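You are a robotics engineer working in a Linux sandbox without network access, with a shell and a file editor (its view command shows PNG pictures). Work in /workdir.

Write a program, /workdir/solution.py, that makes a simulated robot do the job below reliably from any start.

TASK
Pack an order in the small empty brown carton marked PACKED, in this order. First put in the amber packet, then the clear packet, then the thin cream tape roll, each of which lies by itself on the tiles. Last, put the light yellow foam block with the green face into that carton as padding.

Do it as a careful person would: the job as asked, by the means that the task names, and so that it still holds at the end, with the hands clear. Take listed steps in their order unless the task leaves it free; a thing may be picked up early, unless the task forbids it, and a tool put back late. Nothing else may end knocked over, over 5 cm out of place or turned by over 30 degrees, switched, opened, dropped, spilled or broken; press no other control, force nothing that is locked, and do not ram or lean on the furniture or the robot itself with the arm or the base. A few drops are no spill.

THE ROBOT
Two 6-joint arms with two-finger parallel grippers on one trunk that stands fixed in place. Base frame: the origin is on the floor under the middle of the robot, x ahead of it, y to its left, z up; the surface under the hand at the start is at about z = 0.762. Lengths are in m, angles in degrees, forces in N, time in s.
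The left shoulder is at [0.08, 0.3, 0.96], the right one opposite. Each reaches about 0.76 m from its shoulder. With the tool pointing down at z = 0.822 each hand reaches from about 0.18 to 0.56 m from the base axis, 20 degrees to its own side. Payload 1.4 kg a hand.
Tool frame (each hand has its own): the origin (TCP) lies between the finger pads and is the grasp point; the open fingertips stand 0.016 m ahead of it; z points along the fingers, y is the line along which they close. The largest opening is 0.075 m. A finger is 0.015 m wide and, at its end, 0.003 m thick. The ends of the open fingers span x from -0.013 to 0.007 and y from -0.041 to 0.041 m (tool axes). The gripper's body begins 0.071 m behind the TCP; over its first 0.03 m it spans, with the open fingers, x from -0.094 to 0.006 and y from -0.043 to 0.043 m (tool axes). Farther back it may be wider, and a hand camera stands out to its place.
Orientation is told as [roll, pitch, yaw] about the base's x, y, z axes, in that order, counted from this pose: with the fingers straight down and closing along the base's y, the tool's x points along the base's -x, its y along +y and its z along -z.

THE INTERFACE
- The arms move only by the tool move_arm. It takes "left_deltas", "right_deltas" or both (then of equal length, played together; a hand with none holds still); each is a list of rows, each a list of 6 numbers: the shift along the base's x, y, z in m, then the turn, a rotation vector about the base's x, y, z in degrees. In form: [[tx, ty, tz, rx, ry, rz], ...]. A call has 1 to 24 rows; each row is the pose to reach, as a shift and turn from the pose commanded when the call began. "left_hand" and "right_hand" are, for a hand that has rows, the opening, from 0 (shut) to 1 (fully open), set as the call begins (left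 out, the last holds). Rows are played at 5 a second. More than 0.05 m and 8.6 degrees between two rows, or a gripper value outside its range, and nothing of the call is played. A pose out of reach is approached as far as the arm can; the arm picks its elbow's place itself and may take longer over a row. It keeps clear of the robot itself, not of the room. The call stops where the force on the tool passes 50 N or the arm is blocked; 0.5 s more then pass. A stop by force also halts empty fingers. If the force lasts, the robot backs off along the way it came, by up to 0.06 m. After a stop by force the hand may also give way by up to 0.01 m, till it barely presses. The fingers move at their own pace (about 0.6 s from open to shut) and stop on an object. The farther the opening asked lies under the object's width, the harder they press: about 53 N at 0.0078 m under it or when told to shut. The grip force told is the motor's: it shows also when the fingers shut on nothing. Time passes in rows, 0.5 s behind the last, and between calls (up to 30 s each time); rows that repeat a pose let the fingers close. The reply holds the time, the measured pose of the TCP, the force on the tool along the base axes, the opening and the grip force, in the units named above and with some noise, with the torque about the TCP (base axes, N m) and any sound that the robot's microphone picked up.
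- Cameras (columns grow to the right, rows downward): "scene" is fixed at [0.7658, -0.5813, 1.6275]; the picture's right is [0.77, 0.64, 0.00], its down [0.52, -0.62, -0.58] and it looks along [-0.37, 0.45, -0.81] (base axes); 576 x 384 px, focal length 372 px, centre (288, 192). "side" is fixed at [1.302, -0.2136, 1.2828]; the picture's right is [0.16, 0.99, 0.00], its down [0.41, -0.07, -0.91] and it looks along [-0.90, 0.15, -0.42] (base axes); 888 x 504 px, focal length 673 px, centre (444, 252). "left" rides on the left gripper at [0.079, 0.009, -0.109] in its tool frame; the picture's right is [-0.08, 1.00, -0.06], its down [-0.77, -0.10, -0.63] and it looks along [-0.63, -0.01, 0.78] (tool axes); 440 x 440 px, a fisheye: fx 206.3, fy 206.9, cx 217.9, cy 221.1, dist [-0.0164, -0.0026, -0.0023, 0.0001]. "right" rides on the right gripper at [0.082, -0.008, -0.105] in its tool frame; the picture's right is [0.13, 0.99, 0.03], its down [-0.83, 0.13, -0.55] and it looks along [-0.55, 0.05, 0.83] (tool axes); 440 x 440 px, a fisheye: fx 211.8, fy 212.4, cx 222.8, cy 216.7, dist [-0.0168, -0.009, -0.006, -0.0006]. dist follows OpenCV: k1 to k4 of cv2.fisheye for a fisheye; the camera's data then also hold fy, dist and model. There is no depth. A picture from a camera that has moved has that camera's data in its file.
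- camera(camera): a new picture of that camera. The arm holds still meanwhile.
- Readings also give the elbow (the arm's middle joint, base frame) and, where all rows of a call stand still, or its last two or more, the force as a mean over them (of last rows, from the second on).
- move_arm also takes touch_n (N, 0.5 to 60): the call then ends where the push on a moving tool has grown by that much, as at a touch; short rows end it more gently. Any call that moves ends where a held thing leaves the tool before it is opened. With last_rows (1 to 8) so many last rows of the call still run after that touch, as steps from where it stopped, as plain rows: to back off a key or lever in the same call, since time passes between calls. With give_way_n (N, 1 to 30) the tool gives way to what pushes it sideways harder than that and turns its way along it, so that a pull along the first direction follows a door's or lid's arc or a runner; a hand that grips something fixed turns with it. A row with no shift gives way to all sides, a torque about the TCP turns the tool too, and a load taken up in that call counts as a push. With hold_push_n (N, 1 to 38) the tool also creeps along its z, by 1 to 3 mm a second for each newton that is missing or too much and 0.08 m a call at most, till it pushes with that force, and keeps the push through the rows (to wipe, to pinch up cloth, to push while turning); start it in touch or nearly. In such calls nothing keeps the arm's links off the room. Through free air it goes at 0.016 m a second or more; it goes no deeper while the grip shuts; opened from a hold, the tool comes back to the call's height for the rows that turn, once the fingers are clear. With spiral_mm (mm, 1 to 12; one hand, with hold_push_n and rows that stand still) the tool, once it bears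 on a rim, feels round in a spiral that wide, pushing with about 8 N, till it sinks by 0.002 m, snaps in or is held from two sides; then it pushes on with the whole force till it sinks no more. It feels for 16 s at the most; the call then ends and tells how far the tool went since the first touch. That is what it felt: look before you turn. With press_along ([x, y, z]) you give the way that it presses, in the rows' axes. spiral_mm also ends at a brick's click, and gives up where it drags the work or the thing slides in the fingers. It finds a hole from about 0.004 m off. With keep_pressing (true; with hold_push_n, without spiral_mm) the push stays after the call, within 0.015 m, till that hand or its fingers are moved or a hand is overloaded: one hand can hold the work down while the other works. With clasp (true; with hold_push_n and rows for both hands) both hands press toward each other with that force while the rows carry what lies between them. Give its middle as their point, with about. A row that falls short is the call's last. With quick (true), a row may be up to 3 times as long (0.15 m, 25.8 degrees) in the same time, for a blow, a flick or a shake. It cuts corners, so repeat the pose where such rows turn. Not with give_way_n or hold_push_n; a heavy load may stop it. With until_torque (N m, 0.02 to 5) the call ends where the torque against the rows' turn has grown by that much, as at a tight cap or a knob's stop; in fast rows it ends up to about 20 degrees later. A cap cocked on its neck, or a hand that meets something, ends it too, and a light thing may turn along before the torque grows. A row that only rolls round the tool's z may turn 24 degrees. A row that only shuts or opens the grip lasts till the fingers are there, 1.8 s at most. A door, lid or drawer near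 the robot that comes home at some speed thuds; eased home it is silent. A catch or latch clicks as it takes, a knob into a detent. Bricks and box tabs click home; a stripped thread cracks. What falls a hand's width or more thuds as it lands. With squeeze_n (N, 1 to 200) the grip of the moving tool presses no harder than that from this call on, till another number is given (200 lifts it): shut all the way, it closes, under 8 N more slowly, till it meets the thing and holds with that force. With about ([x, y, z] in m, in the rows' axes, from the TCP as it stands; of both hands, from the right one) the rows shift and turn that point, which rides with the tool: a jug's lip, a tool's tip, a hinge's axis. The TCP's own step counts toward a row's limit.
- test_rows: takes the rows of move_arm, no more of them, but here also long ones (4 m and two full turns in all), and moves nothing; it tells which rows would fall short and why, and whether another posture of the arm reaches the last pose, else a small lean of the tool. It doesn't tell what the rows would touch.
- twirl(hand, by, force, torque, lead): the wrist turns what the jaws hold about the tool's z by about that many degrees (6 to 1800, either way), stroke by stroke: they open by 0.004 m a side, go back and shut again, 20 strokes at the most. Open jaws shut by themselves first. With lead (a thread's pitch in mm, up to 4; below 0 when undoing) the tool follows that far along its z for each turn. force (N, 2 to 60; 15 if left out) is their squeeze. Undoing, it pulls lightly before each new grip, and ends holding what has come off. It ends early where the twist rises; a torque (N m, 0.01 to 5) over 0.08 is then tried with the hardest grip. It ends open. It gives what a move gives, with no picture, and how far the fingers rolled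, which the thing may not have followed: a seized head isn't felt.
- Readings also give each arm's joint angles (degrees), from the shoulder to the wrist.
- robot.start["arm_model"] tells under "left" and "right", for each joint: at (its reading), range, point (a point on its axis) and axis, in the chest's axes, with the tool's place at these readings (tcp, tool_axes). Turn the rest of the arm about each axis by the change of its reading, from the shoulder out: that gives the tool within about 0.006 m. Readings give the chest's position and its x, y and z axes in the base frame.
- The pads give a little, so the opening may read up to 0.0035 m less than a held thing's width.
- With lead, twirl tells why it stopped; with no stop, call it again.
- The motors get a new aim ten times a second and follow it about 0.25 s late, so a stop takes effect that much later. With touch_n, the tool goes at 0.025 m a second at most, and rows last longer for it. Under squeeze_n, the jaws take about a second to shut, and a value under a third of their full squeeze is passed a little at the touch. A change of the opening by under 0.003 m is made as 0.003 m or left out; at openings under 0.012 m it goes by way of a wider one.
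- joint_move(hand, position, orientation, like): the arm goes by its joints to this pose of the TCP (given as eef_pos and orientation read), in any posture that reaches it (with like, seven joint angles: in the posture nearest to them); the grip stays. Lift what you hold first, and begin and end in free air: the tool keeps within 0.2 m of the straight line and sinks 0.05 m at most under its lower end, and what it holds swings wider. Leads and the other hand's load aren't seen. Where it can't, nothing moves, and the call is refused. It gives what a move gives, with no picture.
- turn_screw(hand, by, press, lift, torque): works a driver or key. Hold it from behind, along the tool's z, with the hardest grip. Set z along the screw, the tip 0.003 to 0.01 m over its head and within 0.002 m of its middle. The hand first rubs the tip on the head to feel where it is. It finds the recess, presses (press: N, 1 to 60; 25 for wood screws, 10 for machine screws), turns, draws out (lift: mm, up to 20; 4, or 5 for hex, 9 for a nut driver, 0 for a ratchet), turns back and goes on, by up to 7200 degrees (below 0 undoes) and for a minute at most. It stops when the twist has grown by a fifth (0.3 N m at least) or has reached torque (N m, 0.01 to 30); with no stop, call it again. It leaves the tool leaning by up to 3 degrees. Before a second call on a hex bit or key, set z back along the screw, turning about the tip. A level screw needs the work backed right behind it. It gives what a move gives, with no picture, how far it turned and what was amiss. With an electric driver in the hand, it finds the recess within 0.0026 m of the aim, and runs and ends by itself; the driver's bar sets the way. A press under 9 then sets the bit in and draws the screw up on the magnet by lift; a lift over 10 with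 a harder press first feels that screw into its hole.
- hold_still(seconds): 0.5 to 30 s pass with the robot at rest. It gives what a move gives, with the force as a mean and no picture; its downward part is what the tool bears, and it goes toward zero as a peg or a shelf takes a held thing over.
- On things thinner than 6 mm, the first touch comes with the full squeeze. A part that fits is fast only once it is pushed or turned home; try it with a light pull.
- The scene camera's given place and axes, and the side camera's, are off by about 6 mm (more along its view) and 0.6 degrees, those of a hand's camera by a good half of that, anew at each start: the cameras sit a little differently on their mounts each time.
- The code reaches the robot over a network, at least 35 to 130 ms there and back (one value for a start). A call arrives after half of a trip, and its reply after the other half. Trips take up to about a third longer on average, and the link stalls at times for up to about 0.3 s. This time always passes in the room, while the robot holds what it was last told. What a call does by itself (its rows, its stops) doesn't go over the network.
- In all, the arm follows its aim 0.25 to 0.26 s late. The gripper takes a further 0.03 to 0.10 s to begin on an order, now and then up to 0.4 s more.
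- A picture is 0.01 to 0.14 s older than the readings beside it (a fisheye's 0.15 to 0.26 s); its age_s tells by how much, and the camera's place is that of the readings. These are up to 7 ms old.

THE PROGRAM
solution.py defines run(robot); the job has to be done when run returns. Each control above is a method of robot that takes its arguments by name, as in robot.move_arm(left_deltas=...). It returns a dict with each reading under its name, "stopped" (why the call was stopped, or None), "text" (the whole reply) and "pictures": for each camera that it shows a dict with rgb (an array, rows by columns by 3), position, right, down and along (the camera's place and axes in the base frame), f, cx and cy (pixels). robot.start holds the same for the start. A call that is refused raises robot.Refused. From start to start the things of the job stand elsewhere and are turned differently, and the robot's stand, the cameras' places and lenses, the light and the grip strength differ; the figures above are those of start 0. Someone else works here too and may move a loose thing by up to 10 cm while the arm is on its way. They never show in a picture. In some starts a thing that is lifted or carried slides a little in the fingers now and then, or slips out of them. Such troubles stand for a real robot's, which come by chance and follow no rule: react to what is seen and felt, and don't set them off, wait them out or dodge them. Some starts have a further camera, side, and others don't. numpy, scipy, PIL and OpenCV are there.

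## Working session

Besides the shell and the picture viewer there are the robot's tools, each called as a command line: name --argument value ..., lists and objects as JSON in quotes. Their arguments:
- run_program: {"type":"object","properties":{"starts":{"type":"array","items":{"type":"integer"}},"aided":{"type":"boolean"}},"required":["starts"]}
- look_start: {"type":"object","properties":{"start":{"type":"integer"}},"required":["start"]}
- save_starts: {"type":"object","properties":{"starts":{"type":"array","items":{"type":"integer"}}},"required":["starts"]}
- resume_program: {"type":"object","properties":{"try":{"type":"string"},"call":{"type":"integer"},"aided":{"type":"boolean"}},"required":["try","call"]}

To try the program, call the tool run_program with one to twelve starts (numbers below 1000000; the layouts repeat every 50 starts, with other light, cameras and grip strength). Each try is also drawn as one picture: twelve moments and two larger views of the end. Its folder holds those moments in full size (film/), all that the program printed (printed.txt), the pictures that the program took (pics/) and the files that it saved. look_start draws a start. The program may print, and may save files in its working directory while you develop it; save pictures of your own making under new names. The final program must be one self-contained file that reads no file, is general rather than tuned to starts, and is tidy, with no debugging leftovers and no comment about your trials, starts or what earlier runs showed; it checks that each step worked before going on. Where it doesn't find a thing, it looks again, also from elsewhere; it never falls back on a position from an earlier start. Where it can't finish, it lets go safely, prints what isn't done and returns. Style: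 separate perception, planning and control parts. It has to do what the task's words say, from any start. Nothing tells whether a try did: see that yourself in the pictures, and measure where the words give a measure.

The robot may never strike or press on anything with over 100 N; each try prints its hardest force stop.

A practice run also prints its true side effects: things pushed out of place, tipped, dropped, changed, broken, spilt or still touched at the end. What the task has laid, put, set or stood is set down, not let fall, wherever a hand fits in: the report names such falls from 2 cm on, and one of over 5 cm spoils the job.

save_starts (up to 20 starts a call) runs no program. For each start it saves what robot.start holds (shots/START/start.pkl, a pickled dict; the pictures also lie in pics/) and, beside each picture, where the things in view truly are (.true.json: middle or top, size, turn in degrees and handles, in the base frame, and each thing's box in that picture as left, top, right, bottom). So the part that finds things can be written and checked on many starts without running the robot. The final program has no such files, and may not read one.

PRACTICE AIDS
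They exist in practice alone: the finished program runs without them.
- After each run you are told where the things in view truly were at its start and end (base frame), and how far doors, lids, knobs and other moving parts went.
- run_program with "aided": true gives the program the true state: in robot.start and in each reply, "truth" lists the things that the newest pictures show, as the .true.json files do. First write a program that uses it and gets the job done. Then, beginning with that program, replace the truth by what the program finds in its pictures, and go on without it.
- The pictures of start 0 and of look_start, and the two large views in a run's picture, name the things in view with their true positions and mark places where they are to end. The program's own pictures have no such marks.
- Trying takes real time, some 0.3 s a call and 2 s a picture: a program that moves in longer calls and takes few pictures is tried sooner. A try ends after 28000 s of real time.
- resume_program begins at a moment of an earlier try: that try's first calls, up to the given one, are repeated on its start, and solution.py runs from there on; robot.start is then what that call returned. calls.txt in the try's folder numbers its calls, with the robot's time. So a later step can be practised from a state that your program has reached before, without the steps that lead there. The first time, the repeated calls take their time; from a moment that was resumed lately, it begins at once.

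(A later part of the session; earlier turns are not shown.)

```bash
cd /workdir && grep -v snap runs/006_start0/out.txt | cut -c1-210
```

```text
[4 7] survey <carto 0.678 -0.175 0.762 y166 s0.96 err 12 1 y1> <tape  0.398 -0.059 0.762 y0 s1.00 err 11 4 y0> <foam  0.402 -0.339 0.760 y136 s0.93 err 8 2 y-2> <amber 0.587 0.143 0.762 y73 s1.00 err 14 1 y1> <
[8 15]   carton fit <carto 0.672 -0.171 0.760 y166 s0.86 err 6 5 y1>
[8 15] ===== amber packet
[11 24]   carton fit <carto 0.672 -0.188 0.761 y166 s0.79 err 6 -12 y1>
[11 24] look_at <amber 0.576 0.138 0.761 y73 s0.75 err 3 -4 y1> <clear 0.429 0.119 0.761 y90 s0.50 err 9 -1 y-12>
[11 24] choose [(np.float64(8.8), False), (inf, False)]
[13 30] aim <amber 0.575 0.142 0.761 y74 s1.00 err 2 -0 y2> miss 5.0 skew 8.8 cost 1.8
[16 33]    lower left 24.9 lag 0.0 F [-10.0, 1.1, 0.4]
[17 34]    lower left 20.6 lag 0.0 F [-0.2, 0.0, 1.6]
[18 35]    lower left 9.8 lag 0.0 F [6.1, -1.4, 0.2]
[19 36]    lower left 7.4 lag 3.5 F [-6.1, 0.6, 1.8]
[20 37]    lower left 3.2 lag 0.0 F [-0.7, -1.1, 2.0]
[21 38]    lower left 1.2 lag 4.0 F [-1.2, -0.1, 3.1]
[22 39]    lower left 1.0 lag 9.8 F [-3.1, 1.7, 5.9]
[23 40] touch short 1.0 aside [ 1.2 -0.9 -1.4]
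[26 47] gripped 0.0053
[30 59] set_down cost 1.8 lean 17 gap 111
[33 63]    lower left 9.3 lag 0.0 F [-2.2, 5.9, 2.7]
[34 64]    lower left 6.3 lag 3.0 F [0.5, 0.6, 1.5]
[35 65]    lower left 3.3 lag 6.0 F [-1.0, 3.1, 3.8]
[36 66] placed short 3.3
[44 80]   carton fit <carto 0.676 -0.172 0.761 y165 s0.62 err 10 4 y0>
[44 80] look_at <tape  0.391 -0.056 0.761 y0 s1.00 err 4 7 y0> <foam  0.403 -0.343 0.755 y141 s0.97 err 9 -2 y3> <clear 0.350 -0.379 0.761 y180 s0.56 err -70 -499 y78>
[47 84] survey <carto 0.678 -0.175 0.762 y166 s0.96 err 12 1 y1> <tape  0.398 -0.058 0.761 y0 s1.00 err 11 5 y0> <foam  0.401 -0.339 0.758 y138 s0.93 err 7 2 y0> <clear 0.426 0.125 0.761 y105 s1.00 err 6 5 y3> 
[49 91]   carton fit <carto 0.675 -0.172 0.761 y165 s0.70 err 9 4 y0>
[49 91] look_at <tape  0.390 -0.056 0.761 y0 s1.00 err 3 7 y0> <foam  0.402 -0.343 0.754 y139 s0.99 err 8 -2 y1> <clear 0.349 -0.377 0.761 y180 s0.51 err -71 -497 y78>
[52 97]   carton fit <carto 0.684 -0.195 0.755 y166 s0.83 err 18 -19 y1>
[52 97] look_at <clear 0.424 0.123 0.761 y106 s0.37 err 4 3 y4>
[54 102]   carton fit <carto 0.678 -0.190 0.758 y165 s0.76 err 12 -14 y0>
[54 102] look_at
[56 105]   carton fit <carto 0.673 -0.189 0.761 y165 s1.00 err 7 -13 y0>
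[56 105] look_at <tape  0.386 -0.067 0.761 y0 s0.39 err -1 -4 y0> <clear 0.433 0.116 0.761 y90 s0.39 err 13 -4 y-12>
[58 108]   carton fit <carto 0.675 -0.189 0.761 y165 s0.39 err 9 -13 y-0>
[58 108] look_at <tape  0.390 -0.071 0.761 y0 s0.64 err 3 -8 y0> <clear 0.422 0.119 0.761 y105 s0.36 err 2 -1 y3>
[61 116]   carton fit <carto 0.678 -0.171 0.758 y165 s0.94 err 12 5 y0>
[61 116] look_at <tape  0.390 -0.056 0.761 y0 s1.00 err 3 7 y0> <foam  0.399 -0.342 0.758 y139 s0.83 err 5 -1 y1>
[63 119]   carton fit <carto 0.673 -0.175 0.761 y165 s0.84 err 7 1 y0>
[63 119] look_at <tape  0.389 -0.058 0.761 y0 s0.53 err 2 5 y0> <clear 0.429 0.099 0.761 y180 s0.64 err 9 -21 y78>
[65 122]   carton fit <carto 0.673 -0.175 0.759 y165 s0.90 err 7 1 y0>
[65 122] look_at
[67 126]   carton fit <carto 0.675 -0.176 0.761 y165 s0.89 err 9 -0 y0>
[67 126] look_at <foam  0.403 -0.345 0.754 y142 s0.97 err 9 -4 y4> <amber 0.383 -0.173 0.761 y11 s1.00 err 6 -0 y3> <clear 0.386 -0.096 0.761 y180 s0.61 err -34 -216 y78>
[67 126] choose [(np.float64(10.8), False), (np.float64(1.3), True)]
[69 133] aim <amber 0.379 -0.170 0.761 y10 s1.00 err 2 3 y1> miss 4.5 skew 1.9 cost 0.0
[72 136]    lower left 22.9 lag 0.0 F [2.8, 1.7, 1.6]
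[73 137]    lower left 17.5 lag 0.0 F [0.1, -1.2, 1.9]
[74 138]    lower left 11.5 lag 0.0 F [-1.7, -0.7, 1.5]
[75 139]    lower left 5.1 lag 0.0 F [-2.3, -0.3, 2.2]
[76 140]    lower left 1.8 lag 2.7 F [-1.3, -1.9, 4.4]
[77 141]    lower left 1.6 lag 8.5 F [0.0, -1.2, 5.2]
[78 142] touch short 1.6 aside [-0.1 -0.  -2.1]
[81 149] gripped 0.0046
[85 156]   carton fit <carto 0.671 -0.176 0.763 y165 s0.82 err 5 -0 y0>
[86 158] set_down cost 1.3 lean 24 gap 23
[89 163]    lower left 15.8 lag 0.0 F [-6.0, -0.9, 0.5]
[90 164]    lower left 11.8 lag 0.0 F [-2.7, 0.5, 0.4]
[91 165]    lower left 5.6 lag 0.0 F [7.1, 1.9, 1.2]
[92 166]    lower left 0.7 lag 0.0 F [2.0, 0.6, 0.9]
[93 167]    lower left -6.0 lag 0.0 F [-5.0, -1.8, 1.0]
[94 168]    lower left -6.1 lag 1.9 F [3.8, 0.9, 1.6]
[95 169]    lower left -6.7 lag 3.1 F [-1.4, -0.3, 1.8]
[96 170]    lower left -7.0 lag 4.1 F [-10.3, -1.8, 2.8]
[97 171] placed short -7.0
[104 178]   carton fit <carto 0.674 -0.185 0.761 y166 s0.84 err 8 1 y0>
[104 178] ===== clear packet
[107 186]   carton fit <carto 0.675 -0.199 0.760 y166 s0.67 err 9 -13 y-0>
[107 186] look_at <tape  0.390 -0.070 0.761 y0 s0.64 err 3 -7 y0>
[110 191] survey <carto 0.678 -0.185 0.762 y167 s0.96 err 12 1 y1> <tape  0.398 -0.058 0.761 y0 s1.00 err 11 5 y0> <foam  0.401 -0.339 0.758 y138 s0.93 err 7 2 y-0> <clear 0.426 0.124 0.761 y104 s1.00 err 6 4 y
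[112 198]   carton fit <carto 0.675 -0.198 0.761 y166 s0.66 err 9 -12 y-0>
[112 198] look_at <tape  0.390 -0.070 0.761 y0 s0.64 err 3 -7 y0>
[114 201]   carton fit <carto 0.679 -0.200 0.755 y167 s0.81 err 13 -14 y1>
[114 201] look_at
[116 205]   carton fit <carto 0.680 -0.202 0.754 y166 s0.76 err 14 -16 y0>
[116 205] look_at
[118 208]   carton fit <carto 0.674 -0.198 0.760 y166 s0.99 err 8 -12 y0>
[118 208] look_at <tape  0.386 -0.066 0.761 y0 s0.36 err -1 -3 y0>
[120 212]   carton fit <carto 0.676 -0.199 0.760 y166 s0.43 err 10 -13 y-0>
[120 212] look_at <tape  0.390 -0.070 0.761 y0 s0.64 err 3 -7 y0> <clear 0.422 0.119 0.761 y105 s0.42 err 2 -1 y3>
[120 212] choose [(np.float64(7.0), False), (np.float64(3.1), True)]
[124 227]   carton fit <carto 0.674 -0.184 0.760 y165 s0.50 err 8 2 y-1>
[124 227] look_at <tape  0.389 -0.057 0.761 y0 s0.61 err 2 6 y0> <clear 0.424 0.129 0.761 y105 s1.00 err 4 9 y3>
[126 230] aim <clear 0.442 0.173 0.761 y103 s0.90 err -3 -3 y2> miss 45.0 skew 15.2 cost 6.1
[128 232] aim <clear 0.450 0.195 0.761 y103 s1.00 err 1 9 y2> miss 14.9 skew 5.8 cost 11.1
[130 234] aim <clear 0.453 0.200 0.761 y103 s1.00 err 4 14 y2> miss 6.0 skew 0.3 cost 12.8
[135 238]    lower left 25.0 lag 6.5 F [-9.4, -10.0, -0.1]
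[136 239] touch short 25.0 aside [-12.5  -5.3 -22.6]
[137 239] PRINT Trying again: the fingers met something over the clear packet.
[143 254]   carton fit <carto 0.678 -0.203 0.757 y166 s0.60 err 12 -17 y-0>
[143 254] look_at <clear 0.453 0.186 0.761 y102 s1.00 err 4 0 y1>
[143 254] choose [(np.float64(7.0), False), (np.float64(10.8), True)]
[145 259] aim <clear 0.451 0.189 0.761 y100 s0.89 err 2 3 y-1> miss 5.2 skew 2.1 cost 0.0
[148 262]    lower left 22.2 lag 0.0 F [2.3, -1.9, 1.5]
[149 263]    lower left 16.4 lag 0.0 F [-0.6, -0.1, 1.7]
[150 264]    lower left 10.0 lag 0.0 F [3.6, -1.2, 0.7]
[151 265]    lower left 5.7 lag 0.0 F [-0.2, -1.0, 1.1]
[152 266]    lower left 1.9 lag 0.0 F [1.0, -0.3, 3.1]
[153 267]    lower left 1.8 lag 5.9 F [5.0, -2.5, 6.1]
[154 268] touch short 1.8 aside [-0.2  0.3 -1.8]
[157 275] gripped 0.0055
[160 280] set_down cost 0.0 lean 0 gap 126
[163 284]    lower left 5.9 lag 0.0 F [0.0, 0.3, 0.6]
[164 285]    lower left 3.4 lag 3.5 F [0.0, 0.8, 3.5]
[165 286]    lower left 2.2 lag 8.4 F [-1.2, 1.3, 6.0]
[166 287] placed short 2.2
[172 293]   carton fit <carto 0.675 -0.199 0.760 y166 s0.55 err 9 -13 y-0>
[172 293] look_at <tape  0.389 -0.070 0.761 y0 s1.00 err 2 -7 y0>
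[175 297] survey <carto 0.678 -0.185 0.762 y167 s0.96 err 12 1 y1> <tape  0.398 -0.058 0.761 y0 s1.00 err 11 5 y0> <foam  0.401 -0.339 0.758 y138 s0.93 err 7 2 y0> <clear 0.398 0.084 0.761 y173 s1.00 err 6 -1 y
[177 304]   carton fit <carto 0.673 -0.195 0.762 y166 s0.48 err 7 -9 y-0>
[177 304] look_at <tape  0.390 -0.068 0.761 y0 s1.00 err 3 -5 y0>
[179 308]   carton fit <carto 0.686 -0.203 0.752 y167 s0.87 err 20 -17 y1>
[179 308] look_at <clear 0.391 0.092 0.761 y0 s0.64 err -1 7 y7>
[179 308] choose [(np.float64(7.0), False), (np.float64(2.0), True)]
[183 322]   carton fit <carto 0.678 -0.186 0.754 y164 s0.53 err 12 -0 y-2>
[183 322] look_at <tape  0.389 -0.056 0.761 y0 s1.00 err 2 7 y0> <clear 0.391 0.090 0.761 y178 s1.00 err -1 5 y5>
[185 326] aim <clear 0.389 0.088 0.761 y171 s1.00 err -3 3 y-2> miss 6.5 skew 9.3 cost 0.8
[188 329]    lower left 23.3 lag 0.0 F [0.6, 1.0, 1.6]
[189 330]    lower left 18.4 lag 0.0 F [2.2, 1.8, 2.6]
[190 331]    lower left 12.2 lag 0.0 F [-0.9, -1.2, 1.5]
[191 332]    lower left 5.2 lag 0.0 F [-0.7, -1.5, 0.9]
[192 333]    lower left 4.1 lag 4.9 F [1.3, 3.0, 3.2]
[193 334]    lower left 3.7 lag 10.5 F [1.1, 1.5, 5.2]
[194 335] touch short 3.7 aside [-1.1  0.3 -4.2]
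[197 341] gripped 0.0048
[202 349]   carton fit <carto 0.671 -0.184 0.763 y166 s0.87 err 5 2 y0>
[203 352] set_down cost 1.4 lean 24 gap 30
[206 356]    lower left 22.3 lag 0.0 F [0.6, -1.2, 1.4]
[207 357]    lower left 14.5 lag 0.0 F [8.3, 1.0, 0.9]
[208 358]    lower left 10.0 lag 0.0 F [-7.5, -0.9, 2.2]
[209 359]    lower left 3.7 lag 0.0 F [-1.8, -0.5, 1.3]
[210 360]    lower left -3.0 lag 0.0 F [-3.1, -0.5, 0.9]
[211 361]    lower left -7.9 lag 0.0 F [-5.4, -0.6, 1.2]
[211 361] placed short -7.9
[218 369]   carton fit <carto 0.673 -0.186 0.760 y166 s0.84 err 7 -0 y0>
[218 369] ===== tape roll
[220 372]   carton fit <carto 0.679 -0.183 0.757 y166 s1.00 err 13 3 y0>
[220 372] look_at <tape  0.390 -0.056 0.761 y0 s1.00 err 3 7 y0>
[220 372] choose [(np.float64(7.0), False), (np.float64(5.5), True)]
[222 382] aim <tape  0.388 -0.060 0.761 y0 s0.89 err 1 3 y0> miss 6.5 skew 0.7 cost 0.1
[225 385]    lower left 21.5 lag 0.0 F [-0.8, 0.7, 2.1]
[226 386]    lower left 14.9 lag 0.0 F [-1.2, -0.2, 1.4]
[227 387]    lower left 8.9 lag 0.0 F [-1.4, 0.4, 2.3]
[228 388]    lower left 2.6 lag 0.0 F [0.0, 1.2, 1.7]
[229 389]    lower left 2.1 lag 5.5 F [0.3, 0.0, 4.5]
[230 390] touch short 2.1 aside [-0.8  0.4 -2.3]
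[233 394] gripped 0.0094
[237 400]   carton fit <carto 0.672 -0.186 0.761 y166 s0.73 err 6 -0 y-0>
[238 402] set_down cost 4.6 lean 17 gap 23
[241 407]    lower left 20.5 lag 0.0 F [1.9, 0.1, 0.2]
[242 408]    lower left 11.1 lag 0.0 F [-6.3, -1.6, -1.0]
[243 409]    lower left 8.2 lag 3.1 F [9.3, 2.2, 0.3]
[244 410]    lower left 3.1 lag 0.0 F [1.9, 0.8, 1.0]
[245 411]    lower left -3.3 lag 0.0 F [-0.4, -0.4, 2.1]
[246 412]    lower left -6.8 lag 0.0 F [4.7, 1.5, 1.2]
[247 413]    lower left -8.5 lag 0.0 F [1.5, 0.1, 0.6]
[247 413] placed short -8.5
[254 420]   carton fit <carto 0.673 -0.184 0.760 y166 s0.89 err 7 2 y0>
[254 420] ===== foam block
[256 424]   carton fit <carto 0.677 -0.184 0.757 y166 s0.90 err 11 2 y-0>
[256 424] look_at <foam  0.403 -0.344 0.753 y141 s0.99 err 9 -3 y3> <clear 0.354 -0.380 0.761 y167 s0.69 err -260 -208 y3>
[256 424] choose [(inf, False), (np.float64(3.9), True)]
[258 431] aim <foam  0.397 -0.345 0.758 y139 s0.94 err 3 -4 y1> miss 8.1 skew 8.9 cost 0.3
[262 435]    lower left 39.9 lag 0.0 F [0.3, 0.6, 2.5]
[263 436]    lower left 34.8 lag 0.0 F [0.2, 0.2, 1.6]
[264 437]    lower left 28.8 lag 0.0 F [0.3, -0.5, 2.7]
[265 438]    lower left 22.4 lag 0.0 F [-3.3, 0.3, 2.1]
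[266 439]    lower left 16.4 lag 0.0 F [0.3, -0.3, 0.8]
[267 440]    lower left 10.5 lag 0.0 F [0.9, -0.7, 0.7]
[268 441]    lower left 5.0 lag 0.0 F [-0.4, 0.5, 0.9]
[269 442]    lower left 4.6 lag 5.6 F [1.7, -1.0, 4.6]
[270 443] touch short 4.6 aside [-1.   0.4 -4.8]
[273 446] gripped 0.0564
[277 453]   carton fit <carto 0.673 -0.184 0.761 y167 s0.44 err 7 2 y1>
[279 455]   carton fit <carto 0.673 -0.184 0.761 y166 s0.77 err 7 2 y0>
[280 458] set_down cost 4.7 lean 24 gap 29
[283 462]    lower left 6.1 lag 0.0 F [-11.1, -1.1, -0.3]
[284 463]    lower left -0.0 lag 0.0 F [-9.9, -1.1, 0.5]
[285 464]    lower left -2.8 lag 3.2 F [1.1, 0.9, 2.8]
[286 465]    lower left -6.4 lag 0.0 F [-3.6, -0.3, 1.3]
[287 466]    lower left -9.7 lag 0.0 F [1.4, 0.7, 1.5]
[287 466] placed short -9.7
[294 473]   carton fit <carto 0.673 -0.186 0.760 y166 s0.88 err 7 -0 y-0>
[295 478] cpu 66
```

View /workdir/runs/006_start0/film.png

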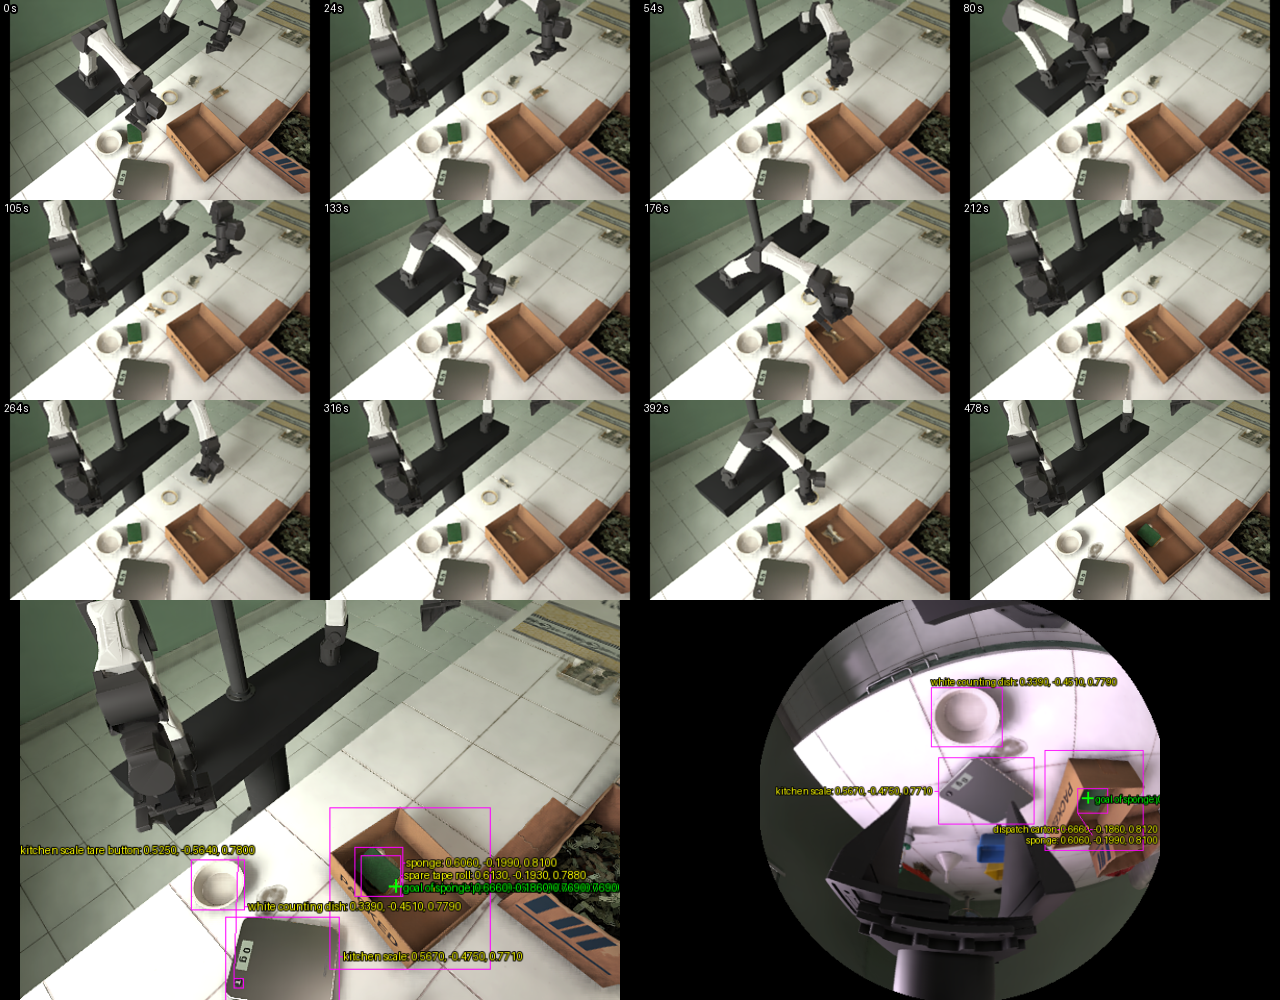

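```bash
cd /workdir && ls -la src dev runs && wc -l src/*.py && cat src/a_common.py src/a_kin.py src/b_view.py src/c_level.py
```

```text
dev:
total 12300
drwxr-xr-x 2 agent agent    4096 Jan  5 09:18 .
drwxr-xr-x 9 agent agent    4096 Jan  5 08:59 ..
-rw-r--r-- 1 agent agent    3702 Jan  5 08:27 ba.py
-rw-r--r-- 1 agent agent    3536 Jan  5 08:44 ba2.py
-rwxr-xr-x 1 agent agent     173 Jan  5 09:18 build.sh
-rw-r--r-- 1 agent agent    1557 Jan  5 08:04 e1.py
-rw-r--r-- 1 agent agent    1860 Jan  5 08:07 e2.py
-rw-r--r-- 1 agent agent    1227 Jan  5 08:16 e3.py
-rw-r--r-- 1 agent agent     879 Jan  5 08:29 e4.py
-rw-r--r-- 1 agent agent    2194 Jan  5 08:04 explib.py
-rw-r--r-- 1 agent agent    2262 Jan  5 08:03 geo.py
-rw-r--r-- 1 agent agent  417800 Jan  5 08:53 joint.pkl
-rw-r--r-- 1 agent agent    1858 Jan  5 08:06 kin0.py
-rw-r--r-- 1 agent agent    3370 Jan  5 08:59 lib.py
-rw-r--r-- 1 agent agent 2313501 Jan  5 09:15 m.png
-rw-r--r-- 1 agent agent 3026690 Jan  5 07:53 m0.png
-rw-r--r-- 1 agent agent 2911218 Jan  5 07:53 m1.png
-rw-r--r-- 1 agent agent 1993121 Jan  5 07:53 m2.png
-rw-r--r-- 1 agent agent 1719083 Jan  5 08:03 m3.png
-rw-r--r-- 1 agent agent     684 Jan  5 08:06 mont.py
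-rw-r--r-- 1 agent agent   40774 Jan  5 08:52 pnp.pkl
-rw-r--r-- 1 agent agent   12955 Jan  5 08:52 pnp.txt
-rw-r--r-- 1 agent agent      85 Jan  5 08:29 quiet.py
-rw-r--r-- 1 agent agent     467 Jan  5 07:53 summ.py
-rw-r--r-- 1 agent agent     842 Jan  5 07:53 summ2.py
-rw-r--r-- 1 agent agent     973 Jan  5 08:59 t_cal.py
-rw-r--r-- 1 agent agent     655 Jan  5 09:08 t_carton.py
-rw-r--r-- 1 agent agent    1200 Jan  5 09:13 t_col.py
-rw-r--r-- 1 agent agent    1021 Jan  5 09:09 t_crop.py
-rw-r--r-- 1 agent agent    1425 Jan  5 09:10 t_find.py
-rw-r--r-- 1 agent agent    3661 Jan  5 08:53 t_joint.py
-rw-r--r-- 1 agent agent     938 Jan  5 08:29 t_lag.py
-rw-r--r-- 1 agent agent     677 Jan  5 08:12 t_level.py
-rw-r--r-- 1 agent agent    1064 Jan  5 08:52 t_model.py
-rw-r--r-- 1 agent agent    1177 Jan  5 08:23 t_off.py
-rw-r--r-- 1 agent agent     838 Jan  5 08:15 t_plan.py
-rw-r--r-- 1 agent agent     383 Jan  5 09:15 t_plate.py
-rw-r--r-- 1 agent agent    2775 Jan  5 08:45 t_pnp.py
-rw-r--r-- 1 agent agent     890 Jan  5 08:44 t_res.py
-rw-r--r-- 1 agent agent     434 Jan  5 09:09 t_shade.py
-rw-r--r-- 1 agent agent     681 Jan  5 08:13 t_skew.py
-rw-r--r-- 1 agent agent     789 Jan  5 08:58 t_tip.py
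-rw-r--r-- 1 agent agent     305 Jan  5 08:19 t_v.py
-rw-r--r-- 1 agent agent    2319 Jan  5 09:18 z_debug.py

runs:
total 48
drwxr-xr-x 12 agent agent 4096 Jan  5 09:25 .
drwxr-xr-x  9 agent agent 4096 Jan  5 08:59 ..
drwxr-xr-x  4 agent agent 4096 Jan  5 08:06 002_start0
drwxr-xr-x  4 agent agent 4096 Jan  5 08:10 003_start2
drwxr-xr-x  4 agent agent 4096 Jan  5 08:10 003_start3
drwxr-xr-x  4 agent agent 4096 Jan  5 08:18 004_start10
drwxr-xr-x  4 agent agent 4096 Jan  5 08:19 004_start11
drwxr-xr-x  4 agent agent 4096 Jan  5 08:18 004_start6
drwxr-xr-x  4 agent agent 4096 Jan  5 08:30 005_start10
drwxr-xr-x  4 agent agent 4096 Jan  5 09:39 006_start0
drwxr-xr-x  4 agent agent 4096 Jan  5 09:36 006_start2
drwxr-xr-x  4 agent agent 4096 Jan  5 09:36 006_start3

src:
total 92
drwxr-xr-x 2 agent agent  4096 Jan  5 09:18 .
drwxr-xr-x 9 agent agent  4096 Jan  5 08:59 ..
-rw-r--r-- 1 agent agent  5420 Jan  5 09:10 a_common.py
-rw-r--r-- 1 agent agent  3566 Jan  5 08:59 a_kin.py
-rw-r--r-- 1 agent agent  4922 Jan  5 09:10 b_view.py
-rw-r--r-- 1 agent agent  7236 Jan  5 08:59 c_level.py
-rw-r--r-- 1 agent agent  6171 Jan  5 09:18 d_carton.py
-rw-r--r-- 1 agent agent  9562 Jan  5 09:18 e_things.py
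-rw-r--r-- 1 agent agent 14506 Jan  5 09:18 m_plan.py
-rw-r--r-- 1 agent agent  6554 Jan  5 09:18 r_control.py
-rw-r--r-- 1 agent agent 10972 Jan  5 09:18 s_job.py
  156 src/a_common.py
   67 src/a_kin.py
  109 src/b_view.py
  139 src/c_level.py
  114 src/d_carton.py
  176 src/e_things.py
  299 src/m_plan.py
  160 src/r_control.py
  249 src/s_job.py
 1469 total
"""Pack the amber packet, the clear packet, the tape roll and the foam block into the carton.

Parts: geometry and sizes, perception, planning, control, and the job that ties them together.
Lengths are in m and angles in degrees, in the robot's base frame unless told otherwise.
"""
import copy
import itertools
from dataclasses import dataclass, field, replace

import cv2
import numpy as np
from scipy import ndimage, optimize
from scipy.spatial.transform import Rotation

# ======================================================================================
# Geometry and sizes
# ======================================================================================

HANDS = ("left", "right")
UP = np.array([0.0, 0.0, 1.0])
TOOL_DOWN = np.diag([-1.0, 1.0, -1.0])
MAX_OPENING = 0.075
FINGERTIP = 0.016

AMBER, CLEAR, ROLL, FOAM, CARTON = "amber packet", "clear packet", "tape roll", "foam block", "carton"
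ORDER = (AMBER, CLEAR, ROLL, FOAM)
PACKETS = (AMBER, CLEAR)
SIZE = {AMBER: (0.100, 0.066, 0.017), CLEAR: (0.100, 0.066, 0.017),
        ROLL: (0.093, 0.093, 0.014), FOAM: (0.095, 0.065, 0.032)}
ROLL_WALL = 0.009
CARTON_SIZE = (0.27, 0.21, 0.10)
CARTON_WALL = 0.004


def turn(vector):
    """Rotation matrices of rotation vectors."""
    return Rotation.from_rotvec(vector, degrees=True).as_matrix()


def turn_vector(matrix):
    return Rotation.from_matrix(matrix).as_rotvec(degrees=True)


def turn_about(axis, angle):
    """Rotation matrices about the base axis with this index."""
    return turn(np.multiply.outer(angle, np.eye(3)[axis]))


def heading(angle):
    """Level unit vectors at these angles from the base's x."""
    angle = np.radians(angle)
    return np.stack([np.cos(angle), np.sin(angle), np.zeros_like(angle)], -1)


def bearing(vector):
    return np.degrees(np.arctan2(vector[..., 1], vector[..., 0]))


def wrap(angle, period=360.0):
    return (angle + period / 2) % period - period / 2


def unit(vectors):
    return vectors / np.maximum(np.linalg.norm(vectors, axis=-1, keepdims=True), 1e-12)


def level_distance(a, b):
    return np.linalg.norm((np.asarray(a) - b)[..., :2], axis=-1)


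def box_corners(xs, ys, zs):
    return np.array(list(itertools.product(xs, ys, zs)))


def gripper_blocks(opening):
    """The gripper as blocks of eight corners each, in the tool frame."""
    blocks = [box_corners((-0.094, 0.006), (-0.048, 0.048), (-0.056, -0.082)),
              box_corners((-0.094, -0.014), (-0.030, 0.030), (-0.082, -0.105)),
              box_corners((-0.073, -0.015), (-0.029, 0.029), (-0.105, -0.200))]
    for side in (-1, 1):
        pad = side * opening / 2
        finger = box_corners((-0.013, 0.007), (pad, pad + side * 0.003), (FINGERTIP, FINGERTIP))
        finger[1::2] = box_corners((-0.045, 0.007), (pad, pad + side * 0.024), (-0.050,))
        slide = box_corners((-0.094, 0.007), (pad, pad + side * 0.027), (-0.050, -0.071))
        blocks += [finger, slide]
    return blocks


@dataclass(frozen=True, eq=False)
class Pose:
    """A place and the axes there, as the columns of a matrix."""
    place: np.ndarray
    axes: np.ndarray

    def to_base(self, points):
        return self.place + np.asarray(points) @ self.axes.T

    def to_local(self, points):
        return (np.asarray(points) - self.place) @ self.axes

    def shifted(self, shift):
        return Pose(self.place + shift, self.axes)

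    def turned(self, rotation, pivot):
        return Pose(pivot + rotation @ (self.place - pivot), rotation @ self.axes)


def outline_distance(flat, size):
    """Signed distance of level points from a rectangle of this size around the origin."""
    over = np.abs(flat) - np.asarray(size[:2]) / 2
    x, y = over[..., 0], over[..., 1]
    return np.hypot(np.maximum(x, 0), np.maximum(y, 0)) + np.minimum(np.maximum(x, y), 0)


@dataclass(frozen=True, eq=False)
class Thing:
    """Something that stands upright with the middle of its foot at place; yaw is its length's heading."""
    name: str
    place: np.ndarray
    yaw: float
    size: tuple
    score: float = 0.0

    @property
    def pose(self):
        return Pose(self.place, turn_about(2, self.yaw))

    @property
    def top(self):
        return self.place[2] + self.size[2]

    def hull(self, margin=0.0):
        """Points whose convex hull is the thing, grown by the margin."""
        corners = box_corners((-1, 1), (-1, 1), (0, 1))
        if self.name == ROLL:
            corners = np.concatenate([heading(np.arange(0.0, 360, 20)) + z * UP for z in (0, 1)])
        return self.pose.to_base(corners * (np.multiply(self.size, (0.5, 0.5, 1)) + margin))

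    def outside(self, points):
        """Signed level distance of points from the outline."""
        flat = self.pose.to_local(points)[..., :2]
        if self.name == ROLL:
            return np.linalg.norm(flat, axis=-1) - self.size[0] / 2
        return outline_distance(flat, self.size)

    def beside(self, points):
        """Level distance of points from the material: of the roll and the carton, that is the wall."""
        outside = self.outside(points)
        wall = {ROLL: ROLL_WALL, CARTON: CARTON_WALL}.get(self.name, np.inf)
        return np.maximum(outside, -outside - wall)

    def distance(self, points):
        beside, above = self.beside(points), points[..., 2] - self.top
        return np.hypot(np.maximum(beside, 0), np.maximum(above, 0)) + np.minimum(np.maximum(beside, above), 0)


# ---- The arm's kinematics. Its angles: azimuth, shoulder, elbow, wrist pitch, wrist side, roll ----

SHOULDER_OFFSET, UPPER_ARM, FOREARM, WRIST_LINK = 0.02, 0.264, 0.2523, 0.074
STRAIGHT_ELBOW = 13.75
WRIST_IN_TOOL = np.array([-0.044, 0.0, -0.1663])
ANGLE_RANGE = np.array([[-120, -40, 30, -84, -60, -114], [120, 110, 165, 85, 60, 114]])


def tool_axes(azimuth, lean, side, roll):
    """Axes of a tool that leans outward along the azimuth, then sideways, and is then rolled."""
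    return turn_about(2, azimuth) @ turn_about(1, -lean) @ turn_about(0, side) @ turn_about(2, roll) @ TOOL_DOWN


@dataclass(frozen=True, eq=False)
class Linkage:
    """An arm whose joints stand at their motors' angles plus the offsets."""
    foot: np.ndarray
    offsets: np.ndarray = field(default_factory=lambda: np.zeros(6))

    def azimuth(self, places):
        return bearing(places - self.foot)

    def joints(self, angles):
        """The places of shoulder, elbow and the two wrist motors at these motor angles."""
        azimuth, shoulder, elbow, pitch = np.moveaxis(angles + self.offsets, -1, 0)[:4]
        slopes = [np.full_like(shoulder, 90), shoulder, shoulder + elbow - STRAIGHT_ELBOW, shoulder + elbow + pitch]
        slopes = np.radians(np.stack(slopes, -1))[..., None]
        ways = np.sin(slopes) * heading(azimuth)[..., None, :] + np.cos(slopes) * UP
        return self.foot + np.cumsum(ways * np.array([[SHOULDER_OFFSET], [UPPER_ARM], [FOREARM], [WRIST_LINK]]), -2)

    def poses(self, angles):
        """The TCP's places and the tool's axes at these motor angles."""
        azimuth, shoulder, elbow, pitch, side, roll = np.moveaxis(angles + self.offsets, -1, 0)
        axes = tool_axes(azimuth, 180 - shoulder - elbow - pitch, side, roll)
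        return self.joints(angles)[..., -1, :] - axes @ WRIST_IN_TOOL, axes

    def angles(self, places, axes):
        """The motor angles for these tool poses; out of reach, the elbow comes out straight."""
        wrist = places + axes @ WRIST_IN_TOOL - self.foot
        azimuth = bearing(wrist)
        local = turn_about(2, -azimuth) @ axes @ TOOL_DOWN
        slope = np.pi + np.arctan2(local[..., 0, 2], local[..., 2, 2])
        side = -np.arcsin(np.clip(local[..., 1, 2], -1, 1))
        roll = np.arctan2(local[..., 1, 0], local[..., 1, 1])
        out = np.linalg.norm(wrist[..., :2], axis=-1) - SHOULDER_OFFSET - WRIST_LINK * np.sin(slope)
        up = wrist[..., 2] - WRIST_LINK * np.cos(slope)
        stretch = (out ** 2 + up ** 2 - UPPER_ARM ** 2 - FOREARM ** 2) / (2 * UPPER_ARM * FOREARM)
        bend = np.arccos(np.clip(stretch, -1, 1))
        shoulder = np.arctan2(out, up) - np.arctan2(FOREARM * np.sin(bend), UPPER_ARM + FOREARM * np.cos(bend))
        elbow = bend + np.radians(STRAIGHT_ELBOW)
        angles = [azimuth, *np.degrees([shoulder, elbow, slope - shoulder - elbow, side, roll])]
        return np.stack(angles, -1) - self.offsets

    def spare(self, places, axes):
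        """Degrees left to the nearest end of a joint's working range; below zero, out of reach."""
        angles = self.angles(places, axes)
        return np.minimum(angles - ANGLE_RANGE[0], ANGLE_RANGE[1] - angles).min(-1)

    def spine(self, tool):
        """Points along the arm from its foot to the fingers."""
        joints = self.joints(self.angles(tool.place, tool.axes))
        return np.array([self.foot - 0.06 * UP, *joints, *tool.to_base([[-0.04, 0, -0.07], [0, 0, -0.03]])])


AS_READ = {"left": Linkage(np.array([0.06, 0.3, 0.96])), "right": Linkage(np.array([0.06, -0.3, 0.96]))}


# ======================================================================================
# Perception
# ======================================================================================

class View:
    """A picture with its camera; that of a hand also knows its tool and what the gripper hides."""

    def __init__(self, picture, tool=None, opening=MAX_OPENING):
        self.rgb = np.ascontiguousarray(picture["rgb"], dtype=np.uint8)
        axes = np.array([picture["right"], picture["down"], picture["along"]], float).T
        self.pose = Pose(np.array(picture["position"], float), turn(turn_vector(axes)))
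        self.focal = np.array([picture["f"], picture.get("fy", picture["f"])], float)
        self.centre = np.array([picture["cx"], picture["cy"]], float)
        self.fisheye = picture.get("model") == "fisheye"
        self.dist = np.array(picture.get("dist", np.zeros(4)), float)
        self.tool, self.opening = tool, opening
        self.colour = np.log(self.rgb.astype(np.float32) + 10)
        self.usable = self._usable_pixels(8)
        self.white = self._tile_colour()

    def _bend(self, angle):
        return angle * np.polyval([*self.dist[3::-1], 1.0], angle ** 2)

    def pixels(self, points):
        """Where points of the room lie in the picture."""
        local = self.pose.to_local(points)
        if not self.fisheye:
            return self.centre + self.focal * local[..., :2] / np.maximum(local[..., 2:], 1e-3)
        radius = np.linalg.norm(local[..., :2], axis=-1, keepdims=True)
        angle = np.minimum(np.arctan2(radius, local[..., 2:]), 1.4)
        return self.centre + self.focal * unit(local[..., :2]) * self._bend(angle)

    def rays(self, pixels):
        """Unit directions in which these pixels look."""
        flat = (np.asarray(pixels, float) - self.centre) / self.focal
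        radius = np.linalg.norm(flat, axis=-1, keepdims=True)
        angles = np.linspace(0, 1.25, 126)
        angle = np.interp(radius, self._bend(angles), angles) if self.fisheye else np.arctan(radius)
        return np.concatenate([unit(flat) * np.sin(angle), np.cos(angle)], -1) @ self.pose.axes.T

    def on_level(self, pixels, z):
        """Where the rays of these pixels meet the level plane at height z."""
        rays = self.rays(pixels)
        return self.pose.place + rays * (z - self.pose.place[2]) / np.minimum(rays[..., 2:], -1e-3)

    def silhouette(self, blocks):
        """Mask of the pixels that convex blocks, each given by its corners, cover."""
        mask = np.zeros(self.rgb.shape[:2], np.uint8)
        for corners in blocks:
            points = (corners[:, None] + corners[None]).reshape(-1, 3) / 2
            outline = np.clip(self.pixels(points), -3000, 3000).round().astype(np.int32)
            cv2.fillConvexPoly(mask, cv2.convexHull(outline), 1)
        return mask > 0

    def without(self, blocks):
        """This view with what these convex blocks cover left out."""
        view = copy.copy(self)
        view.usable = self.usable & ~self.silhouette(blocks)
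        return view

    def _usable_pixels(self, margin):
        usable = np.ones(self.rgb.shape[:2], bool)
        if self.fisheye:
            rows, columns = np.indices(usable.shape)
            usable = np.hypot(columns - self.centre[0], rows - self.centre[1]) < 0.48 * min(usable.shape)
        if self.tool is not None:
            blocks = [self.tool.to_base(block) for block in gripper_blocks(self.opening)]
            usable &= ~grown(self.silhouette(blocks), margin)
        return usable

    def _tile_colour(self):
        """The tiles are most of what is bright in a picture."""
        colours = self.colour[self.usable][::7]
        grey = colours.mean(-1)
        low, high = np.percentile(grey, (70, 92))
        return np.median(colours[(grey >= low) & (grey <= high)], axis=0)

    def correct(self, tool, mount_shift):
        """Move a hand's camera along with its tool to the tool's true pose, and shift it on its mount."""
        place = tool.to_base(self.tool.to_local(self.pose.place) + mount_shift)
        self.pose = Pose(place, tool.axes @ self.tool.axes.T @ self.pose.axes)
        self.tool = tool
        self.usable = self._usable_pixels(4)


def disc(radius):
    return cv2.getStructuringElement(cv2.MORPH_ELLIPSE, (2 * round(radius) + 1,) * 2)


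def grown(mask, radius):
    return cv2.dilate(mask.astype(np.uint8), disc(radius)) > 0


def shrunk(mask, radius):
    return ~grown(~mask, radius)


def blurred(image, sigma):
    return cv2.GaussianBlur(np.asarray(image, np.float32), (0, 0), sigma)


def sample(image, pixels):
    """Values of an image between its pixels; zero outside it."""
    image = np.asarray(image, np.float32)
    if image.ndim == 3:
        return np.stack([sample(image[..., i], pixels) for i in range(image.shape[2])], -1)
    return ndimage.map_coordinates(image, [pixels[..., 1], pixels[..., 0]], order=1)


# ---- The tile joints as a spirit level and compass ----

def joint_points(view):
    """Pixels on thin dark lines over an even ground, and the direction across the line at each."""
    colour = blurred(view.colour, 1.2)
    grey = colour.mean(-1)
    dy, dx = np.gradient(grey)
    xx, xy, yy = (blurred(product, 3.0) for product in (dx * dx, dx * dy, dy * dy))
    straight = np.hypot(xx - yy, 2 * xy) > 0.35 * (xx + yy)
    rows, columns = np.nonzero(shrunk(view.usable, 3) & straight & (grey < blurred(grey, 3.0)))
    angle = np.arctan2(2 * xy, xx - yy)[rows, columns] / 2
    pixels = np.stack([columns, rows], -1).astype(float)
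    across = np.stack([np.cos(angle), np.sin(angle)], -1)
    before, here, after = (sample(grey, pixels + step * across) for step in (-1, 0, 1))
    one_side, other_side = (sample(colour, pixels + step * across) for step in (-5, 5))
    depth = np.minimum(one_side.mean(-1), other_side.mean(-1)) - here
    even = np.abs(one_side - other_side).max(-1) < 0.08 + 0.5 * depth
    ground = (one_side + other_side) / 2 - view.white
    plain = (np.ptp(ground, axis=-1) < 0.25) & (ground.mean(-1) > -1.1)
    keep = (here < before) & (here < after) & (depth > 0.02) & even & plain
    offset = (before - after)[keep] / (2 * (before + after - 2 * here)[keep])
    return pixels[keep] + offset[:, None] * across[keep], across[keep]


def joint_lines(view):
    """The straight joints, each as the rays to its two ends and the number of its pixels."""
    pixels, across = joint_points(view)
    if len(pixels) < 40:
        return []
    rays = view.rays(pixels)
    normals = unit(np.cross(rays, view.rays(pixels + across[:, ::-1] * (1, -1))))
    first, second = np.random.default_rng(0).integers(len(rays), size=(2, 100000))
    planes = unit(np.cross(rays[first], rays[second]))
    agreement = np.minimum(*(np.abs(np.sum(planes * normals[end], -1)) for end in (first, second)))
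    planes = planes[(agreement > 0.995) & (np.linalg.norm(pixels[first] - pixels[second], axis=-1) > 20)][:1500]
    pixel = 1 / view.focal.mean()

    def members(plane):
        return (np.abs(plane @ rays.T) < 1.3 * pixel) & (np.abs(plane @ normals.T) > 0.97)

    votes = members(planes)
    free = np.ones(len(rays), bool)
    lines = []
    for _ in range(min(24, len(planes))):
        on_line = votes[votes[:, free].sum(1).argmax()] & free
        if on_line.sum() < 25:
            break
        for _ in range(3):
            normal, along, _ = np.linalg.eigh(rays[on_line].T @ rays[on_line])[1].T
            on_line |= members(normal) & free
        free &= ~on_line
        reach = 1.7 * np.std(rays[on_line] @ along) * along
        lines.append((unit(rays[on_line].mean(0) + np.array([-reach, reach])), on_line.sum()))
    return lines


def tile_heading(views):
    """The heading of the tile grid, to within a quarter turn, that most of these views' joints have."""
    headings = np.arange(-45, 45, 0.2)
    support = -1e-6 * np.abs(headings)
    for view in views:
        for ends, count in joint_lines(view):
            support += count * np.exp(-wrap(bearing(np.cross(*ends)) - headings, 90) ** 2 / 4)
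    return headings[support.argmax()]


# ---- What an arm's readings are off by ----

class Calibration:
    """Finds the skew of a wrist from the tile joints, and its camera's seat from the fingertips."""

    SKEW_SPREAD = np.array([4.0, 1.5, 4.0])
    SKEW_TO_OFFSETS = np.array([[0, 0, -0.5, 1.5, 0, 0], [0, 0, 0, 0, 1, 0], [0, 0, 0, 0, 0, 1]])
    MOUNT_SPREAD = 0.0035

    def __init__(self, hand, home, grid_heading):
        self.as_read = self.linkage = AS_READ[hand]
        self.home = self.as_read.angles(home.place, home.axes)
        self.directions = turn_about(2, grid_heading).T
        self.lines = []
        self.mount_shifts = box_corners(*[np.arange(-0.009, 0.0091, 0.00075)] * 3)
        self.finger_contrasts = []
        self.mount_shift = np.zeros(3)

    def learn(self, view):
        """Take in a view from well above the table, placed as the motors read it."""
        angles = self.as_read.angles(view.tool.place, view.tool.axes)
        self.lines += [(angles, ends @ view.tool.axes, count) for ends, count in joint_lines(view)]
        if self.lines:
            offsets = self._fit_skew() @ self.SKEW_TO_OFFSETS
            drift = self.as_read.poses(self.home + offsets)[0] - self.as_read.poses(self.home)[0]
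            self.linkage = Linkage(self.as_read.foot - drift, offsets)
        if view.opening > MAX_OPENING - 0.002 and len(self.finger_contrasts) < 4:
            self.finger_contrasts.append(self._finger_contrast(view))
            unlikely = np.sum((self.mount_shifts / self.MOUNT_SPREAD) ** 2, -1)
            self.mount_shift = self.mount_shifts[np.argmax(np.mean(self.finger_contrasts, 0) - 0.003 * unlikely)]

    def true_pose(self, reading):
        return Pose(*self.linkage.poses(self.as_read.angles(reading.place, reading.axes)))

    def readings(self, places, axes):
        """What the motors read at these true poses."""
        return self.as_read.poses(self.linkage.angles(places, axes))

    def _fit_skew(self):
        """The wrist's pitch, side and roll errors at which most lines run along the room's axes."""
        angles, ends, counts = map(np.array, zip(*self.lines))
        noise = np.hypot(0.017 / np.sqrt(counts), 0.003)

        def cost(skews, tolerance):
            axes = self.as_read.poses((angles + (skews @ self.SKEW_TO_OFFSETS)[:, None]).reshape(-1, 6))[1]
            directions = self.directions @ axes.reshape(len(skews), -1, 3, 3)
            planes = unit(np.cross(ends.mean(1)[:, None], directions))
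            misses = (np.abs(np.sum(planes * ends[:, :1], -1)).min(-1) / noise) ** 2
            return np.sum(misses / (1 + misses / tolerance ** 2), -1) + np.sum((skews / self.SKEW_SPREAD) ** 2, -1)

        skews = box_corners(np.arange(-12, 13, 1.5), np.arange(-6, 7, 1.5), np.arange(-12, 13, 1.5))
        best = skews[cost(skews, 3.5).argmin()]
        for step in (0.6, 0.15):
            skews = best + step * box_corners(*[range(-3, 4)] * 3)
            best = skews[cost(skews, 2.0).argmin()]
        return best

    def _finger_contrast(self, view):
        """For each mount shift, how much darker the picture is inside the fingertips' outline than outside."""
        shares = np.linspace(0.0, 1.0, 8)[:, None]
        tip, back, pad = np.array([[0.003, 0.0015, FINGERTIP], [0.005, 0.0125, -0.014], [-0.014, 0.0, -0.002]])
        edges = np.concatenate([tip + shares * (back - tip), tip + shares * (pad - tip)])
        outward = np.repeat([[0.0005, 0.0015, 0.0], [0.0, -0.0015, 0.0]], len(shares), axis=0)
        edges, outward = np.vstack([edges + outward / 2, [tip] * 4]), np.vstack([outward, [[0.002, 0, 0]] * 4])
        grey, contrast = view.colour.mean(-1), []
        for side in (-1, 1):
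            outer, inner = ((edges + way * outward + (0, view.opening / 2, 0)) * (1, side, 1) for way in (1, -1))
            outer, inner = (sample(grey, view.pixels(view.tool.to_base(points - self.mount_shifts[:, None])))
                            for points in (outer, inner))
            contrast.append(np.clip(outer - inner, -0.2, 0.8).mean(-1))
        return np.mean(contrast, 0)
```

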